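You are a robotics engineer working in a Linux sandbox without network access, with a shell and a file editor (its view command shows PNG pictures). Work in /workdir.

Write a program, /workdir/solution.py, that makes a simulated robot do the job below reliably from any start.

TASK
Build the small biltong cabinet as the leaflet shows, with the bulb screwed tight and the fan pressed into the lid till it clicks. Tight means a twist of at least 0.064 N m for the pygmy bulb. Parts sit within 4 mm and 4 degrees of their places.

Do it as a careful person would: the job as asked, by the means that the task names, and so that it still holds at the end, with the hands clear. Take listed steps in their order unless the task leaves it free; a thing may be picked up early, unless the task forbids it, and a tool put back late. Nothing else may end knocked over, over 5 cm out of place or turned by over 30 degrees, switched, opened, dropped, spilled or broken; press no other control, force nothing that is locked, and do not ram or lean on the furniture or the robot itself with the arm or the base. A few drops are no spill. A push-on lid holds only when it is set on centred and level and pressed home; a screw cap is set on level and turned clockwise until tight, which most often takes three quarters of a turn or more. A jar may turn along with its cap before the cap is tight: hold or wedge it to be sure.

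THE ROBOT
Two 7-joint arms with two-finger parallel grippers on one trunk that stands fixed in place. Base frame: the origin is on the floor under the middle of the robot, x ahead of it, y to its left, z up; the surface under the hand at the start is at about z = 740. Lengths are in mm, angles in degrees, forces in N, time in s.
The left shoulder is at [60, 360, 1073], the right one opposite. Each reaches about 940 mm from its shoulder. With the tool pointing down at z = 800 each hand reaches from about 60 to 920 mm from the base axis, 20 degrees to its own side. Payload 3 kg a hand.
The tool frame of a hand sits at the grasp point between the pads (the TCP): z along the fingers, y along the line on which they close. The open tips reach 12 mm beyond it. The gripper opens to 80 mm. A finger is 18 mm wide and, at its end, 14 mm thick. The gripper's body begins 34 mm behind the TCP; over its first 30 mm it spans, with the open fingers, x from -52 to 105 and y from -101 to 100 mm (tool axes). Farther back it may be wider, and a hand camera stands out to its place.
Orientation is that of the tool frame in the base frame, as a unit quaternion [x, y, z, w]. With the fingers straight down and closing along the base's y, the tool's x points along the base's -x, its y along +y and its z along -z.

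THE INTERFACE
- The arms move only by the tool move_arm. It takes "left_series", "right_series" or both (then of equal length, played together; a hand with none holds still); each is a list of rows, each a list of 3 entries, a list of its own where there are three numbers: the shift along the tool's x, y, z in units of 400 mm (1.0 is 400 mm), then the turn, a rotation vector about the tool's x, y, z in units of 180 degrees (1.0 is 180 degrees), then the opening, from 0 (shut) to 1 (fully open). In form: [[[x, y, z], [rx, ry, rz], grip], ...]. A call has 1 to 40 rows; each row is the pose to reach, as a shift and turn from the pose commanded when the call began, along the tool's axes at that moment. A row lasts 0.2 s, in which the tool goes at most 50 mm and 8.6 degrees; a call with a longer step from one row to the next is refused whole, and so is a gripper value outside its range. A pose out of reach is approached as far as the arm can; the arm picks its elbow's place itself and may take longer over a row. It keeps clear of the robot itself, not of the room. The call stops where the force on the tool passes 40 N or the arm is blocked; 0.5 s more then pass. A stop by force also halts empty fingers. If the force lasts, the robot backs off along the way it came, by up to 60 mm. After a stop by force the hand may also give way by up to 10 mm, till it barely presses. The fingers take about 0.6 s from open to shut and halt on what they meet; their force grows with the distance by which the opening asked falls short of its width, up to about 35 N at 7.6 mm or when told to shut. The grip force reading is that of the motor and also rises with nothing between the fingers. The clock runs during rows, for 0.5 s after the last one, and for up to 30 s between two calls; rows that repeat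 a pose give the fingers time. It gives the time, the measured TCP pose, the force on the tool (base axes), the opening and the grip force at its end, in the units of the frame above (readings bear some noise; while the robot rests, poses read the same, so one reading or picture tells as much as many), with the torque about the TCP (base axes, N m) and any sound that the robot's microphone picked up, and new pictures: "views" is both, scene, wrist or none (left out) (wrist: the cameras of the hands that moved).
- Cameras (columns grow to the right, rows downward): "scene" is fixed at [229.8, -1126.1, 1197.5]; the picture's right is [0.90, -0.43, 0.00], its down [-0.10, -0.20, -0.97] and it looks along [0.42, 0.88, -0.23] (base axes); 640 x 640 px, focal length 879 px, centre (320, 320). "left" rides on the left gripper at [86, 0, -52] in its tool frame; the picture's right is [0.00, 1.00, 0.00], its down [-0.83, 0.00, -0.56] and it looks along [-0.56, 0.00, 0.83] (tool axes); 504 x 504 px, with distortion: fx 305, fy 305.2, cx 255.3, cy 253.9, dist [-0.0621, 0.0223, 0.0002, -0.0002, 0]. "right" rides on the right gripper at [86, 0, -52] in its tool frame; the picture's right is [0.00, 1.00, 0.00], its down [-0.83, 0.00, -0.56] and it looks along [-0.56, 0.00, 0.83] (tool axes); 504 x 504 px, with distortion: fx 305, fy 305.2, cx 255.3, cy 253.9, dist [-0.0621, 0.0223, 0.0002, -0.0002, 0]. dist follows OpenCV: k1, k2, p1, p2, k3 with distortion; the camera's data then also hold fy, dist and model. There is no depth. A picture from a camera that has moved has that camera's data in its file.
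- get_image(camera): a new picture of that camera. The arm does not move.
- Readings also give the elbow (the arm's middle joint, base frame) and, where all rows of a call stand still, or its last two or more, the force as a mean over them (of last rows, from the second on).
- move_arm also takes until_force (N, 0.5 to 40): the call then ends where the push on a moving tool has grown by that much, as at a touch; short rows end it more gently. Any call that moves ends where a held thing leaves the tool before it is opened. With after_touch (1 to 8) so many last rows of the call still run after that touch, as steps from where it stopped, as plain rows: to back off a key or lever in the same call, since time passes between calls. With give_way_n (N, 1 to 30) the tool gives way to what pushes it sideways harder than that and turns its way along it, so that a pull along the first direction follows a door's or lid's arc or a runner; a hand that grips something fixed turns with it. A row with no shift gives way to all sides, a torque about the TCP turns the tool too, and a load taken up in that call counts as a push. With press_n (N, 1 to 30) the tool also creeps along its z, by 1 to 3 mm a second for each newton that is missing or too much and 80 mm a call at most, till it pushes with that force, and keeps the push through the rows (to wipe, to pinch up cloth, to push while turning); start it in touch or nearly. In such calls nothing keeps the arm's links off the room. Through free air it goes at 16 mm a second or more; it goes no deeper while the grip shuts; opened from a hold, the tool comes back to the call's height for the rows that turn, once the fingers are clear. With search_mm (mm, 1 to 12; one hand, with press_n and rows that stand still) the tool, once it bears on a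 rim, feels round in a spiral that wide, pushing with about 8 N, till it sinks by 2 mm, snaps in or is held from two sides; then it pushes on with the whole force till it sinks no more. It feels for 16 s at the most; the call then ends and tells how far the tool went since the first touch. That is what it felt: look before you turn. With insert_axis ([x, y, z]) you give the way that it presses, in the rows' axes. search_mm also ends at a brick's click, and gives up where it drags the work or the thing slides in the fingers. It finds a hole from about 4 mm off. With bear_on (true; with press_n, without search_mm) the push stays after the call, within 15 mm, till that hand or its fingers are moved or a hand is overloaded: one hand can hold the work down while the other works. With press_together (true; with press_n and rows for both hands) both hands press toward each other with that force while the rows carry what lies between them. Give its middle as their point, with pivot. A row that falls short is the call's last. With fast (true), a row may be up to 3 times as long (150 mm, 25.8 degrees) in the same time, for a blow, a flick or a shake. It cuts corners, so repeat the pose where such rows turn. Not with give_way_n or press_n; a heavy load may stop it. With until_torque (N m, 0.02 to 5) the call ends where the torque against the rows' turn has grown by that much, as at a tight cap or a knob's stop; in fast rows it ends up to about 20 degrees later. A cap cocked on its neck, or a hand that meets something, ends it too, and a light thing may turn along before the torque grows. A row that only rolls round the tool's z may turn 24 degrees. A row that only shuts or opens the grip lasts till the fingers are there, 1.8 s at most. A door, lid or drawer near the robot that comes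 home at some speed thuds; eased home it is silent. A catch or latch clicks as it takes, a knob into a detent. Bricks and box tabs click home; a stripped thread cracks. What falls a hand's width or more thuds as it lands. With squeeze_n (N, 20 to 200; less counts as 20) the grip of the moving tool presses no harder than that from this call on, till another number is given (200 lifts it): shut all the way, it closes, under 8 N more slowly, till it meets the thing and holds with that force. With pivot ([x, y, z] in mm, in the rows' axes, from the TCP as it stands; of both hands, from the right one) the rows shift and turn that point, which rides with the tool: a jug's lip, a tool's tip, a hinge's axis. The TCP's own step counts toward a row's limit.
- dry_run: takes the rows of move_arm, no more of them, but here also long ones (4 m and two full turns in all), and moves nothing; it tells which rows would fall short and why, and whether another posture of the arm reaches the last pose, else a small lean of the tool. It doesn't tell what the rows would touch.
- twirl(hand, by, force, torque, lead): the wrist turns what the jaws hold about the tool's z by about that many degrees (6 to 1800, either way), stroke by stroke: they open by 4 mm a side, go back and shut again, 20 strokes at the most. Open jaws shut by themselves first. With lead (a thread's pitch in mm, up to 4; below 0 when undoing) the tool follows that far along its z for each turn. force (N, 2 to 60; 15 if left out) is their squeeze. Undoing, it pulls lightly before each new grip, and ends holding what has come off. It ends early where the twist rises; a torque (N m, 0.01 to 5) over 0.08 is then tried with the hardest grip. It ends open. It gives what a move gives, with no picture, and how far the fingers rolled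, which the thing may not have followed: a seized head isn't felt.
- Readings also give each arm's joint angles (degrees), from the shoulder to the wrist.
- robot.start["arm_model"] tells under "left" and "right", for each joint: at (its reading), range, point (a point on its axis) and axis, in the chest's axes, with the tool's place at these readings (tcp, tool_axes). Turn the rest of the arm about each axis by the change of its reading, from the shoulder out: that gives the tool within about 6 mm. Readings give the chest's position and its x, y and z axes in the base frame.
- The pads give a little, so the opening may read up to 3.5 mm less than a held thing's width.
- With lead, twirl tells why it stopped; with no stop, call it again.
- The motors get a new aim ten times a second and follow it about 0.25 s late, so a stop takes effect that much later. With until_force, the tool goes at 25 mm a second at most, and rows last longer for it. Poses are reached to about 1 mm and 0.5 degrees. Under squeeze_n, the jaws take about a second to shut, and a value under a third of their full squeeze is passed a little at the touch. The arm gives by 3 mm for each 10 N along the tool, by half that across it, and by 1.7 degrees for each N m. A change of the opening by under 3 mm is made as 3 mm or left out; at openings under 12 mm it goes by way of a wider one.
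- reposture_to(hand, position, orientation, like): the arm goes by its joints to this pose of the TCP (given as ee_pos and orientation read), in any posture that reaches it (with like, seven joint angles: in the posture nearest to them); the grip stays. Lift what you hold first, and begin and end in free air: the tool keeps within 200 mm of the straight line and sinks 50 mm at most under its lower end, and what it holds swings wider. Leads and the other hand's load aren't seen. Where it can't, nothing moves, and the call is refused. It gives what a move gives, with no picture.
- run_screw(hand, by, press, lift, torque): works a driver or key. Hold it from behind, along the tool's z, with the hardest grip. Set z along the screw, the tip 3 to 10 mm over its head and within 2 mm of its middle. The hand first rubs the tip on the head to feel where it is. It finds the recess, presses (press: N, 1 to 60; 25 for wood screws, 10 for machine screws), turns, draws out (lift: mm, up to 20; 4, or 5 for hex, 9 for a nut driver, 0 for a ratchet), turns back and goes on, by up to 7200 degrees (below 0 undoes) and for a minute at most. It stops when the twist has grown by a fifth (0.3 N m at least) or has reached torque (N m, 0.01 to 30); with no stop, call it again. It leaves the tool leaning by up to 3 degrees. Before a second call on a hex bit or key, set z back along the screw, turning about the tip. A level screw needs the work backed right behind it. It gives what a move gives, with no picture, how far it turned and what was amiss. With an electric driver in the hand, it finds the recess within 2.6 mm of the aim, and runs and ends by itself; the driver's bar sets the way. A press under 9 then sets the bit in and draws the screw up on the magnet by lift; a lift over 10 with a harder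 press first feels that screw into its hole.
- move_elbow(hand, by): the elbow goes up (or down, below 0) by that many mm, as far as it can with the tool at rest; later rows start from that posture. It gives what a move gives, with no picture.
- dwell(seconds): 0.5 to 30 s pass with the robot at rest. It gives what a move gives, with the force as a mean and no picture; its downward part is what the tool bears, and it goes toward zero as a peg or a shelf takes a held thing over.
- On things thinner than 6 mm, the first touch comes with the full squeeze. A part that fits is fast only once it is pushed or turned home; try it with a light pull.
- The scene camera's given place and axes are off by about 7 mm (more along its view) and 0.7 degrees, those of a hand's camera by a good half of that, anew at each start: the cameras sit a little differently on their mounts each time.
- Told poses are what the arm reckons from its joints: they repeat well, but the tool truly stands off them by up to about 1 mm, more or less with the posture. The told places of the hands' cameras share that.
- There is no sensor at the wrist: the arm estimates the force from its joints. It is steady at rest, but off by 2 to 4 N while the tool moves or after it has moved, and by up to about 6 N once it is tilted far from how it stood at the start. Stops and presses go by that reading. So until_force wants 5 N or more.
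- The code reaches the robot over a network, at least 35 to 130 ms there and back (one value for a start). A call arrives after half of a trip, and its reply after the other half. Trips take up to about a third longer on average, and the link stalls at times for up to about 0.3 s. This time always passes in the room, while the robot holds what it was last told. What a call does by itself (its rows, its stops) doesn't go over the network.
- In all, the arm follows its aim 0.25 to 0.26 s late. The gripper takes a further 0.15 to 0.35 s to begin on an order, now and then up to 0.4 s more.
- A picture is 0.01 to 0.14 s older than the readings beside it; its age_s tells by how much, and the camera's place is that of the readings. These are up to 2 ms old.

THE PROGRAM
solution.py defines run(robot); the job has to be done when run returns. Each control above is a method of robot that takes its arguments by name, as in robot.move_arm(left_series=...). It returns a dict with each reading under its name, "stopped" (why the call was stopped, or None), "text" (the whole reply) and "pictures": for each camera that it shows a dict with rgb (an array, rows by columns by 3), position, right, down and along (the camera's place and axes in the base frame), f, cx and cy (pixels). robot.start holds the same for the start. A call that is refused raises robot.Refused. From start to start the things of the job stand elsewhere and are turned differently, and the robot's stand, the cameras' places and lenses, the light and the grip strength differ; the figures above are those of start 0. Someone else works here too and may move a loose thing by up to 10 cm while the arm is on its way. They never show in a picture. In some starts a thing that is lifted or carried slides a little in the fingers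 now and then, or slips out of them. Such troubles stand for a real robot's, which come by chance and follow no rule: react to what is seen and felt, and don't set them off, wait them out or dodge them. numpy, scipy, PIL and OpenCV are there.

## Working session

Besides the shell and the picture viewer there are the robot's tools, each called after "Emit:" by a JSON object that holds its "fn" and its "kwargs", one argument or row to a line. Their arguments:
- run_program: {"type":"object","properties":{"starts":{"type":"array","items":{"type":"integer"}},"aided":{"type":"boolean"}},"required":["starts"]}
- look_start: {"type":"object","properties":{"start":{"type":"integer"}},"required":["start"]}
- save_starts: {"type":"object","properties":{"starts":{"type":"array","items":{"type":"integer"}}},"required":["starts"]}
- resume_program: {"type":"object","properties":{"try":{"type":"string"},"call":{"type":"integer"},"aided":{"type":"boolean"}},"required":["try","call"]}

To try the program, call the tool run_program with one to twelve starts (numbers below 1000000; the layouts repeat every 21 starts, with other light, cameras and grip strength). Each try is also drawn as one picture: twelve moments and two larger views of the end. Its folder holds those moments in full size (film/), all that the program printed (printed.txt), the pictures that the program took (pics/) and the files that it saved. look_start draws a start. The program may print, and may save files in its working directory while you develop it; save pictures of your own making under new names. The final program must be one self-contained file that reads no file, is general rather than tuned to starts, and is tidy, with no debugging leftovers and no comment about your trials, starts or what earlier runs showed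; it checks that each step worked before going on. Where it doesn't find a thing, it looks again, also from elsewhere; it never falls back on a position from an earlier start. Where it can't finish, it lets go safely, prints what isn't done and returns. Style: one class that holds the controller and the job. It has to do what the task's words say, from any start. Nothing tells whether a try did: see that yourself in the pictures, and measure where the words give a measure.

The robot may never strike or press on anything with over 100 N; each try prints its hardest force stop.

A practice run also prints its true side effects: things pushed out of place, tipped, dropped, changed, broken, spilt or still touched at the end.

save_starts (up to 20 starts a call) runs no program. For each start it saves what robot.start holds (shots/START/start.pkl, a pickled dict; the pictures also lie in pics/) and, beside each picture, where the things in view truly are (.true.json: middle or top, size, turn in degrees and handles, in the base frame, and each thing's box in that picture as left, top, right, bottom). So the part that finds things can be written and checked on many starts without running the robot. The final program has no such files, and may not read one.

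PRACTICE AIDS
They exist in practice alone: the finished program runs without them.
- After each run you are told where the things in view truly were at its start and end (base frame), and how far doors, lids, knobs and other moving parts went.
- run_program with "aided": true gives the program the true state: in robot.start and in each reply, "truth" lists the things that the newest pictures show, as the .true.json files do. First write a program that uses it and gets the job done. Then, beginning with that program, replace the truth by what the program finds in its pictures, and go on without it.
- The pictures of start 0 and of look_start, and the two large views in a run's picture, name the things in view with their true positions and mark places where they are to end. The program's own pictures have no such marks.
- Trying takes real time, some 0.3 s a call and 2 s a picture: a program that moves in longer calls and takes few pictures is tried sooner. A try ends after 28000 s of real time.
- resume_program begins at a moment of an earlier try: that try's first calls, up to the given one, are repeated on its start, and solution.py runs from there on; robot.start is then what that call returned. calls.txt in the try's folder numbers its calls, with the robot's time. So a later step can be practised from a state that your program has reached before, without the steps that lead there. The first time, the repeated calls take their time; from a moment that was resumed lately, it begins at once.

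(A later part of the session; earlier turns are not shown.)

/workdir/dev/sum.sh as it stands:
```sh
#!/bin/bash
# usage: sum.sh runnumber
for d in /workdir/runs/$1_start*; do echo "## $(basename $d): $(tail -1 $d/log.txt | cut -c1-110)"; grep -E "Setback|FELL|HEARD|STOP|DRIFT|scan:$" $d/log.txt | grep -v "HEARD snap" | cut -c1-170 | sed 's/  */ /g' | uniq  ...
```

```bash
cd /workdir; dev/drops.py 043; dev/sum.sh 043 | head -120
```

```text
## 043_start84: The cabinet is built.
## 043_start85: The cabinet is built.
## 043_start86:    [591] SHORT move_arm [417.4, -399.1, 1053.3] [24.1, -37.3, -28.9, 152.6, -18.6, 62.2, 9.4] 
 [354] t=770 STOP stopped in row 5 (left hand): the held thing left the tool; the commanded pose is now the measured one [868.5, 509.3, 933.7] 0.0 
 FELL clear panel from [869.3 554.5 748. ] bottom 748.0 [] scene
 FELL clear panel from [869.3 554.5 748. ] bottom 748.0 [] left
Setback: the clear panel slipped out of the fingers.
## 043_start87: The cabinet is built.
## 043_start88: The cabinet is built.
 [500] t=1089 STOP stopped in row 6 (right hand): the held thing left the tool; the commanded pose is now the measured one [565.6, -96.0, 808.6] 34.7 
 FELL fan from [ 559.7 -149.8 740. ] bottom 780.0 [] scene
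 FELL fan from [ 559.7 -149.8 740. ] bottom 780.0 [] right
Setback: the fan slipped out of the fingers.
## 043_start89:    [330] t=745 jaws 28 -> 28.1 [683.9 530.9 902. ]
 v44 scan:
 [285] t=655 STOP stopped in row 5 (left hand): the held thing left the tool; the commanded pose is now the measured one [689.1, 538.3, 933.8] 0.0 
 FELL end panel from [689.7 554. 748. ] bottom 748.0 [] scene
 FELL end panel from [689.7 554. 748. ] bottom 748.0 [] left
Setback: the end panel slipped out of the fingers.
 [324] t=736 STOP stopped in row 4 (left hand): the force on the tool passed its limit at 49 N (the readings are from after the stop); the [684.3, 531.0, 898.8] 4.1 
Setback: the hand met something on its way.
 [325] t=737 STOP stopped in row 5 (left hand): the force on the tool passed its limit at 48 N (the readings are from after the stop); the [684.2, 531.1, 899.1] 4.1 
Setback: the hand met something on its way.
 [326] t=739 STOP stopped in row 4 (left hand): the force on the tool passed its limit at 46 N (the readings are from after the stop); the [683.6, 531.5, 901.8] 4.1 
Setback: the hand met something on its way.
 [327] t=740 STOP stopped in row 4 (left hand): the force on the tool passed its limit at 49 N (the readings are from after the stop); the [683.5, 531.2, 902.2] 4.1 
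## 043_start90: The cabinet is built.
## 043_start91: The cabinet is built.
 [222] t=502 STOP stopped in row 3 (left hand): the force on the tool passed its limit at 42 N (the readings are from after the stop); the [541.4, 245.3, 960.2] 19.9 
Setback: the hand met something on its way.
 [566] t=1178 STOP stopped in row 6 (right hand): the held thing left the tool; the commanded pose is now the measured one [568.7, -78.9, 862.2] 35.0 
 FELL fan from [ 560.3 -149.4 740. ] bottom 780.0 [] scene
 FELL fan from [ 560.3 -149.4 740. ] bottom 780.0 [] right
Setback: the fan slipped out of the fingers.
## 043_start92: The cabinet is built.
## 043_start93: The cabinet is built.
 [479] t=1023 STOP stopped in row 6 (right hand): the force on the tool passed its limit at 40 N (the readings are from after the stop); th [866.9, -205.3, 771.5] 80.0 bash: dev/drops.py: Permission denied
```

```bash
cd /workdir; wc -l src/*.py; cat src/1_head.py src/2_parts.py
```

```text
  199 src/1_head.py
  122 src/2_parts.py
  308 src/3_vision.py
  215 src/4_motion.py
  800 src/5_job.py
 1644 total
"""Build the small biltong cabinet: base, bulb, shield, posts, panels, rods, lid and fan.

Lengths are in mm and angles in degrees. A pose is a 4 x 4 matrix in the robot's base frame.
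A part's own frame has its origin in the middle of its foot and z up; a rod's lies on its axis.
"""
from itertools import combinations, groupby, islice, product, takewhile
from types import SimpleNamespace

import cv2
import numpy as np
from numpy.linalg import inv, norm
from scipy.ndimage import map_coordinates
from scipy.spatial.transform import Rotation

# The robot and its workspace.
TABLE, TABLE_EDGE = 740.0, 510.0
WORKSPACE = ((TABLE_EDGE, 950), (-290, 690))
SHOULDER = {"left": np.array([60, 360, 1073.0]), "right": np.array([60, -360, 1073.0])}
UPPER_ARM, FOREARM, REACH = 327, 393, 712
ROLL_MIDDLE = {"left": -45, "right": 45}
WOUND = 65  # the first or third joint's angle beyond which the arm may run into its limits
FINGERS_DOWN = np.diag([-1.0, 1.0, -1.0, 1.0])
PARKED = {"left": (400, 550, 1050), "right": (420, -400, 1050)}
TRAVEL_HEIGHT = 1025
HOVER = 8
PACE, CARRYING_PACE = 40, 14  # mm a row

# Both hands reach the site with their fingers straight down; the siding is clear of the finished cabinet.
SITE = (598, 160)
SIDING = (560, -150)
# The first post is carried round the shield by the bypass, rods rise at the ramp, and panels take the open lane before
# the racks. A panel is gripped anew at the stand. One that lies flat is turned in the clearing, and drawn to where it
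# overhangs the table: its middle, and the way its top points.
BYPASS = (680, 105)
RAMP = (610, -70)
LANE = ((660, 540), (650, 375))
STAND = (620, 460)
CLEARING = (560, 450)
OVERHANG = ((545, 500), 160)

# Sweeps of the survey: hand, its place, its heading and pitch. Calibration: distance, heading, pitch, roll.
SWEEPS = [[("left", (700, 550, 1060), 0, -15), ("left", (680, 380, 1060), 0, -10), ("left", (680, 190, 1040), -20, 0),
           ("right", (660, -30, 1025), 20, 0), ("right", (720, -150, 1025), 0, 0)],
          [("left", (720, 420, 1060), 70, 0), ("left", (640, 470, 1060), 30, 0), ("left", (720, 150, 1040), -45, 0),
           ("right", (700, 30, 1050), 45, 0), ("right", (640, -120, 1040), -20, 0)],
          [("left", (520, 480, 1060), 0, 0), ("left", (500, 250, 1060), 0, 0), ("right", (500, -100, 1040), 0, 0)]]
CALIBRATION_VIEWS = [(260, 0, 0, 0), (180, 0, -25, 0), (230, 70, -10, 0), (330, 35, 0, 0), (220, 20, -10, -18),
                     (220, -20, -10, 18), (230, -70, -10, 0)]
EDGE_DIRECTIONS = 16
PLAUSIBLE = 0.28  # how well a picture must bear out a pose that is already known closely
SWUNG, SLID = 2.5, 4  # a turn and a shift in the fingers that show beyond doubt
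CORNERS = np.mgrid[-1:2:2, -1:2:2, -1:2:2].reshape(3, -1).T

# The leaflet's steps after the base: the part, its place and its turn in the base's frame.
SOCKETS = [(-60, -85), (60, -85), (-60, 85), (60, 85)]
STEPS = [("bulb", (0, 0, 44.5), 0), ("shield", (0, 0, 34.5), 0), *[("post", (x, y, 10), 0) for x, y in SOCKETS],
         *[("end panel", (0, y, 35), 0) for y in (-85, 85)], *[("clear panel", (x, 0, 35), 90) for x in (-60, 60)],
         *[("rod", (x, 0, 188), 90) for x in (31, 0, -31)], ("lid", (0, 0, 197), 0), ("fan", (0, 0, 214), 0)]

# size: half length, half width, bottom and top. symmetry: the turn that leaves it the same, 0 if round.
# tint: a disc in log(R/G), log(G/B), measured against the table. rest: its height as it is laid out.
# sure: how well a picture must bear it out.
WOOD, RED = (0.14, 0.30, 0.27), (0.55, 0.4, 0.5)
LOOKS = {
    "base": dict(size=(81, 106, 0, 34.5), symmetry=180, tint=WOOD, rest=0, sure=0.56),
    "lid": dict(size=(81, 106, 0, 15.5), symmetry=180, tint=WOOD, rest=0, sure=0.62),
    "post": dict(size=(10, 10, 0, 195), symmetry=90, tint=RED, rest=6, sure=0.45),
    "end panel": dict(size=(55, 2, 0, 168), symmetry=180, tint=WOOD, rest=8, sure=0.43),
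    "clear panel": dict(size=(80, 2, 0, 168), symmetry=180, tint=(-0.4, -0.1, 0.36), rest=8, sure=0.4),
    "rod": dict(size=(100, 6, -6, 6), symmetry=180, tint=(0.3, 0.45, 0.33), rest=24, sure=0.7),
    "fan": dict(size=(23, 23, 0, 32), symmetry=0, tint=(-0.55, -0.65, 0.6), rest=0, sure=0.5),
    "shield": dict(size=(28, 28, 0, 69), symmetry=0, tint=(-0.05, -0.1, 0.4), rest=0, sure=0.62),
    "bulb": dict(size=(13.3, 13.3, 0, 55), symmetry=0, tint=(-0.06, -0.08, 0.34), rest=4, sure=0.55),
    "post top": dict(size=(10, 10, 0, 195), symmetry=90, tint=RED, rest=10, sure=0.4),
    "frame": dict(size=(70, 95, 0, 205), symmetry=180, tint=RED, rest=0, sure=0.4),
}
RACKS = {"post": (23, 23, -6, 26), "end panel": (45, 12, -8, 40), "clear panel": (45, 12, -8, 40),
         "rod": (70, 18, -24, 4), "bulb": (18, 18, -4, 14)}
BOSSES = {"base": (14, 14, 34.5, 57), "lid": (21, 21, 15.5, 32)}

# grip: the grasp point's offset towards the camera, its height, and the steps in which the hand may turn round it.
# jaws: their width on it and around it, and their squeeze. heading: the hand's best one, against its arm.
# lean: the tool axis about which the hand may lean to reach it, and how far.
# play: how far it may shift along and turn about the heading, the jaws' line and the vertical in the fingers.
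# overlook: the offset from its seat, outwards and up, at which the camera sees both. rim: the height at which it
# would be caught if it missed. stop: the height at which it comes to rest. tolerance: how well it is lined up.
HANDLING = {
    "base": dict(hands=("left", "right"), grip=(0, 57, 10), jaws=(27.5, 60, 200), heading=0, lean=(1, 48),
                 play=(4, 2, 4, 1, 2, 15)),
    "bulb": dict(hands=("right",), grip=(0, 42, 10), jaws=(26.5, 48, 20), heading=0, lean=(1, 0),
                 play=(1, 0.7, 2, 0, 2, 0), overlook=(0, 110), rim=12, stop=7.5, tolerance=0.7),
    "shield": dict(hands=("right", "left"), grip=(0, 63, 10), jaws=(56.2, 80, 20), heading=180, lean=(1, 48),
                   play=(2, 1, 2, 0, 2, 0), overlook=(0, 100), rim=5.5, stop=0, tolerance=0.8),
    "post": dict(hands=("left",), grip=(0, 172.5, 90), jaws=(20.2, 44, 200), heading=0, lean=(0, 0),
                 play=(2, 0.8, 2, 0.6, 1.5, 0.8), overlook=(0, 66), rim=24.5, stop=0, tolerance=0.4),
    "end panel": dict(hands=("left",), grip=(15.5, 145.5, 180), jaws=(4, 28, 200), heading=0, lean=(0, 7),
                      play=(3, 0.5, 2, 0.2, 1, 0.3), overlook=(30, 182), rim=170, stop=0, tolerance=0.6),
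    "clear panel": dict(hands=("left",), grip=(45, 145.5, 180), jaws=(4, 28, 200), heading=0, lean=(0, 7),
                        play=(3, 0.5, 2, 0.2, 1, 0.3), overlook=(30, 182), rim=170, stop=0, tolerance=0.6),
    "rod": dict(hands=("right",), grip=(20, 2.5, 180), jaws=(10.8, 18, 200), heading=0, lean=(1, 0),
                play=(3, 0.6, 2, 0, 2, 0.6), overlook=(0, 120), rim=21, stop=0, tolerance=0.9),
    "lid": dict(hands=("right",), grip=(0, 31.5, 10), jaws=(53.2, 80, 200), heading=180, lean=(1, 48),
                play=(2, 1, 2, 0.6, 1.5, 8), overlook=(0, 35), rim=8, stop=0, tolerance=1.0),
    "fan": dict(hands=("right",), grip=(0, 29, 10), jaws=(44.8, 66, 200), heading=0, lean=(1, 36),
                play=(2, 0.8, 2, 0, 2, 0), overlook=(0, 110), rim=15, stop=1.2, tolerance=0.6),
}
# Where else a stray part may be gripped, to be put down and taken again; the turn about its length by which it yields
# to the jaws; and the tilts at which it may be let go: it rights itself from the small ones, and lies at 90.
SPARE_GRIPS = {
    "post": ([(0, 0, z) for z in (165, 130, 97.5)], (0, 0, 20), (0, 90)),
    "rod": ([(x, 0, 0) for x in (45, -45, 80, -80)], (20, 0, 0), (0,)),
    "shield": ([(0, 0, z) for z in (55, 38, 18)], (0, 0, 0), (0, 12, 24, 90)),
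    "bulb": ([(0, 0, 37)], (0, 0, 0), (90,)),
    "fan": ([(0, 0, 16)], (0, 0, 0), (0, 15, 30, 45, 90)),
}
ASIDES = [(0, 0), (0, 0), (1, 0), (0, 0), (-1, 0), (0, 1), (0, -1), (2, 0), (-2, 0), (0, 2), (0, -2)]  # tries at a seat
SKEW = 25  # how far the jaws may come askew at such a grip


class CabinetBuilder:
    """Finds the parts with the hand cameras, and puts them together with both arms."""

    def __init__(self, robot):
        self.robot = robot
        self.random = np.random.default_rng(0)
        self.parts = self.describe_parts()
        self.tool, self.width, self.joints, self.sounds = {}, {}, {}, ""
        self.read(robot.start)
        self.first_posture = dict(self.joints)
        self.opening = {hand: min(width, 80) for hand, width in self.width.items()}
        self.mounts = {hand: [inv(self.tool[hand]) @ self.camera_pose(robot.start["pictures"][hand])]
                       for hand in SHOULDER}
        self.mount_error = {hand: np.eye(4) for hand in SHOULDER}
        self.grey = {}
        self.loose = []  # (part, pose) of what is known to lie about
        self.built = []  # (part, place in the cabinet)
        self.racks = []  # (rack, pose)
        self.lost = {}  # for a kind of part, where one that has gone astray was last
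        self.load = None
        self.cabinet = None

    # ------------------------------------------------------------------ geometry

    @staticmethod
    def frame(shift=(0, 0, 0), turn=(0, 0, 0)):
        """A pose, or a stack of poses, from shifts and rotation vectors."""
        turn = np.asarray(turn, float)
        pose = np.tile(np.eye(4), turn.shape[:-1] + (1, 1))
        pose[..., :3, :3] = Rotation.from_rotvec(turn, degrees=True).as_matrix()
        pose[..., :3, 3] = shift
        return pose

    @staticmethod
    def turn_of(pose):
        return Rotation.from_matrix(pose[:3, :3]).as_rotvec(degrees=True)

    @staticmethod
    def yaw_of(pose):
        return np.degrees(np.arctan2(pose[1, 0], pose[0, 0]))

    @staticmethod
    def apply(pose, points):
        return np.asarray(points, float) @ pose[:3, :3].T + pose[:3, 3]

    @staticmethod
    def unit(vectors):
        return vectors / np.maximum(norm(vectors, axis=-1, keepdims=True), 1e-9)

    @staticmethod
    def box(low, high):
        """A box, as the map that takes the cube from -1 to 1 onto it."""
        low, high = np.array(low, float), np.array(high, float)
        box = np.diag([*(high - low) / 2, 1.0])
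        box[:3, 3] = (high + low) / 2
        return box

    def outside(self, box, points):
        """How far points lie from a box; below zero inside it."""
        excess = (np.abs(self.apply(inv(box), points)) - 1) * norm(box[:3, :3], axis=0)
        return norm(np.maximum(excess, 0), axis=-1) + np.minimum(excess.max(-1), 0)

    def raised(self, pose, height):
        return self.frame((0, 0, height)) @ pose

    @staticmethod
    def is_upright(pose):
        return pose[2, 2] > np.cos(np.radians(25))

    @staticmethod
    def wrapped(angle, period=360):
        return (angle + period / 2) % period - period / 2

    def centre(self, part, pose):
        return self.apply(pose, part.box[:3, 3])

    def turned(self, part, turn):
        """The move that turns a part about its middle, in its own frame."""
        return self.frame(part.box[:3, 3], turn) @ self.frame(-part.box[:3, 3])

    # ------------------------------------------------------------------ the parts' shapes
    # A shape is a list of samples (point, surface normal, direction into the face).
    # Samples of a round skin have no such direction: they count where they lie on the silhouette.

    def face(self, corners, normal=(0, 0, 1)):
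        """The border of a flat face, counter-clockwise about its normal; clockwise for a hole."""
        corners, samples = np.array(corners, float), []
        for start, end in zip(corners, np.roll(corners, -1, 0)):
            length, along = norm(end - start), self.unit(end - start)
            trim = min(1.5, length / 4)
            for step in np.linspace(trim, length - trim, int(np.clip(length / 4, 5, 30))):
                samples.append([start + step * along, normal, np.cross(normal, along)])
        return np.array(samples)

    def rectangle(self, x, y, half_x, half_y, z):
        return [(x + a * half_x, y + b * half_y, z) for a, b in ((-1, -1), (1, -1), (1, 1), (-1, 1))]

    def prism(self, section, height):
        """Both ends and the outer side faces of an upright prism."""
        section = np.array(section, float)
        low, high = (np.c_[section, np.full(len(section), z)] for z in (0, height))
        faces = [self.face(high), self.face(low[::-1], (0, 0, -1))]
        for i in range(len(section)):
            normal = self.unit(np.cross(low[i] - low[i - 1], (0, 0, 1)))
            if (low @ normal).max() < low[i] @ normal + 0.1:
                faces.append(self.face([low[i - 1], low[i], high[i], high[i - 1]], normal))
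        return np.concatenate(faces)

    @staticmethod
    def revolve(rings, count):
        """Turn samples that lie in the x-z plane about the z axis."""
        turns = Rotation.from_euler("z", np.arange(count) * 360 / count, degrees=True).as_matrix()
        return np.einsum("tij,rsj->rtsi", turns, np.array(rings, float)).reshape(-1, 3, 3)

    def circle(self, radius, z):
        return self.revolve([[(radius, 0, z), (0, 0, 1), (-1, 0, 0)]], max(32, int(2.4 * radius)))

    def rims(self, radius, height):
        """Where a cylinder's wall ends."""
        return self.revolve([[(radius, 0, 0), (1, 0, 0), (0, 0, 1)], [(radius, 0, height), (1, 0, 0), (0, 0, -1)]], 48)

    def skin(self, profile):
        """A surface of revolution from its (radius, height) corners, bottom to top."""
        profile, rings, previous = np.array(profile, float), [], None
        for start, end in zip(profile, profile[1:]):
            slope = np.arctan2(start[0] - end[0], end[1] - start[1])
            places = [(start, a) for a in np.arange(previous, slope, 0.2)] if previous is not None else []
            count = max(2, int(norm(end - start) / 4))
            places += [(start + (end - start) * (k + 0.5) / count, slope) for k in range(count)]
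            rings += [[(r, 0, z), (np.cos(a), 0, np.sin(a)), (0, 0, 0)] for (r, z), a in places]
            previous = slope
        return self.revolve(rings, 72)

    def moved(self, pose, shape):
        shape = shape @ pose[:3, :3].T
        shape[:, 0] += pose[:3, 3]
        return shape

    def shape_at(self, part, pose):
        return self.moved(pose, part.shape if self.is_upright(pose) else part.tipped_shape)

    def describe_shapes(self):
        """What shows of each part when it stands, and when it is tipped."""
        corner = np.array([(10, -2.5), (4, -2.5), (4, 2.5), (10, 2.5), (10, 10)])
        grooved = np.concatenate([corner @ self.frame(turn=(0, 0, 90 * k))[:2, :2].T for k in range(4)])
        post_top = self.face(np.c_[grooved, np.full(len(grooved), 195)])
        notch = ((8.7, 168), (7, 164.5), (7, 147), (-7, 147), (-7, 164.5), (-8.7, 168))
        notches = [(x + dx, z) for x in (31, 0, -31) for dx, z in notch]
        stand_up, lay_down = self.frame((0, 2, 0), (90, 0, 0)), self.frame((-100, 0, 0), (0, 90, 0))
        collar = [[(26.5, 0, 32), (-1, 0, 0.1), (1, 0, 0)], [(26.5, 0, 15.5), (1, 0, 0), (0, 0, -1)]]
        shapes = {
            "base": [self.face(self.rectangle(0, 0, 81, 106, 34.5))]
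                    + [self.face(self.rectangle(x, y, 10.5, 10.5, 34.5)[::-1]) for x, y in SOCKETS],
            "bulb": [self.skin([(0, 17.5), (7.8, 17.5), (13.25, 26.8), (13.25, 46.7), (5, 55), (0, 55)]),
                     self.circle(5, 55)],
            "shield": [self.circle(28.1, 69)],
            "post": [self.prism(grooved, 195)],
            "post top": [post_top],
            "frame": [self.moved(self.frame((x, y, 10)), post_top) for x, y in SOCKETS],
            "end panel": [self.moved(stand_up, self.prism([(-55, 0), (55, 0), (55, 168), *notches, (-55, 168)], 4))],
            "clear panel": [self.moved(stand_up, self.prism([(-80, 0), (80, 0), (80, 168), (-80, 168)], 4))],
            "rod": [self.moved(lay_down, self.skin([(0, 0), (6, 0), (6, 200), (0, 200)]))],
            "lid": [self.face(self.rectangle(0, 0, 81, 106, 15.5)), self.revolve(collar, 64)],
            "fan": [self.circle(23, 32), self.skin([(0, 0), (23, 0), (23, 32)])],
        }
        flanks = {"shield": [self.skin([(28.1, 0), (28.1, 69), (0, 77)]), self.rims(28.1, 69)],
                  "fan": [self.rims(23, 32)], "bulb": [self.skin([(0, 0), (6.8, 3), (6.8, 17.5)])]}
        return {name: (np.concatenate(pieces), np.concatenate(pieces + flanks.get(name, [])))
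                for name, pieces in shapes.items()}

    def solid(self, half_x, half_y, bottom, top):
        """A box, and points that fill it."""
        low, high = (-half_x, -half_y, bottom), (half_x, half_y, top)
        ticks = [np.linspace(a, b, int((b - a) / 12) + 3) for a, b in zip(low, high)]
        return SimpleNamespace(box=self.box(low, high), bulk=np.stack(np.meshgrid(*ticks), -1).reshape(-1, 3), top=top)

    def describe_parts(self):
        parts, shapes = {}, self.describe_shapes()
        for name, looks in LOOKS.items():
            part = parts[name] = self.solid(*looks["size"])
            vars(part).update(looks, **HANDLING.get(name, {}), name=name)
            part.shape, part.tipped_shape = shapes[name]
            part.radii = np.sqrt((part.box[:3, :3] ** 2).sum() - np.diag(part.box)[:3] ** 2)
            part.rack = self.solid(*RACKS[name]) if name in RACKS else None
            part.spare_spots, part.yielding, part.tilts = SPARE_GRIPS.get(name, ([], (0, 0, 0), (0,)))
            part.ends = [self.turned(part, (turn, 0, 0)) for turn in (0, 180)[:1 + (name in ("post", "clear panel"))]]
            if name in BOSSES:
                part.bulk = np.r_[part.bulk, self.solid(*BOSSES[name]).bulk]
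            if not part.symmetry:
                radius = part.size[0]
                part.bulk[:, :2] *= radius / np.maximum(norm(part.bulk[:, :2], axis=1, keepdims=True), radius)
        return parts

    def pad_borders(self, hand):
        """The edges of the black finger pads that a hand's own camera sees, in the tool frame."""
        y, samples = self.width[hand] / 2 + 9.4, []
        for s in (-1, 1):
            samples += [[(9, s * y, z), (1, 0, 0), (0, -s, 0)] for z in np.linspace(-4, 8.5, 10)]
            samples += [[(9, s * (y - dy), 9.95), (1, 0, 0), (0, 0, -1)] for dy in np.linspace(1, 7, 10)]
            samples += [[(-9, s * (y - dy), -4.95), (0, 0, -1), (1, 0, 0)] for dy in np.linspace(2, 7, 10)]
        return np.array(samples, float)
```

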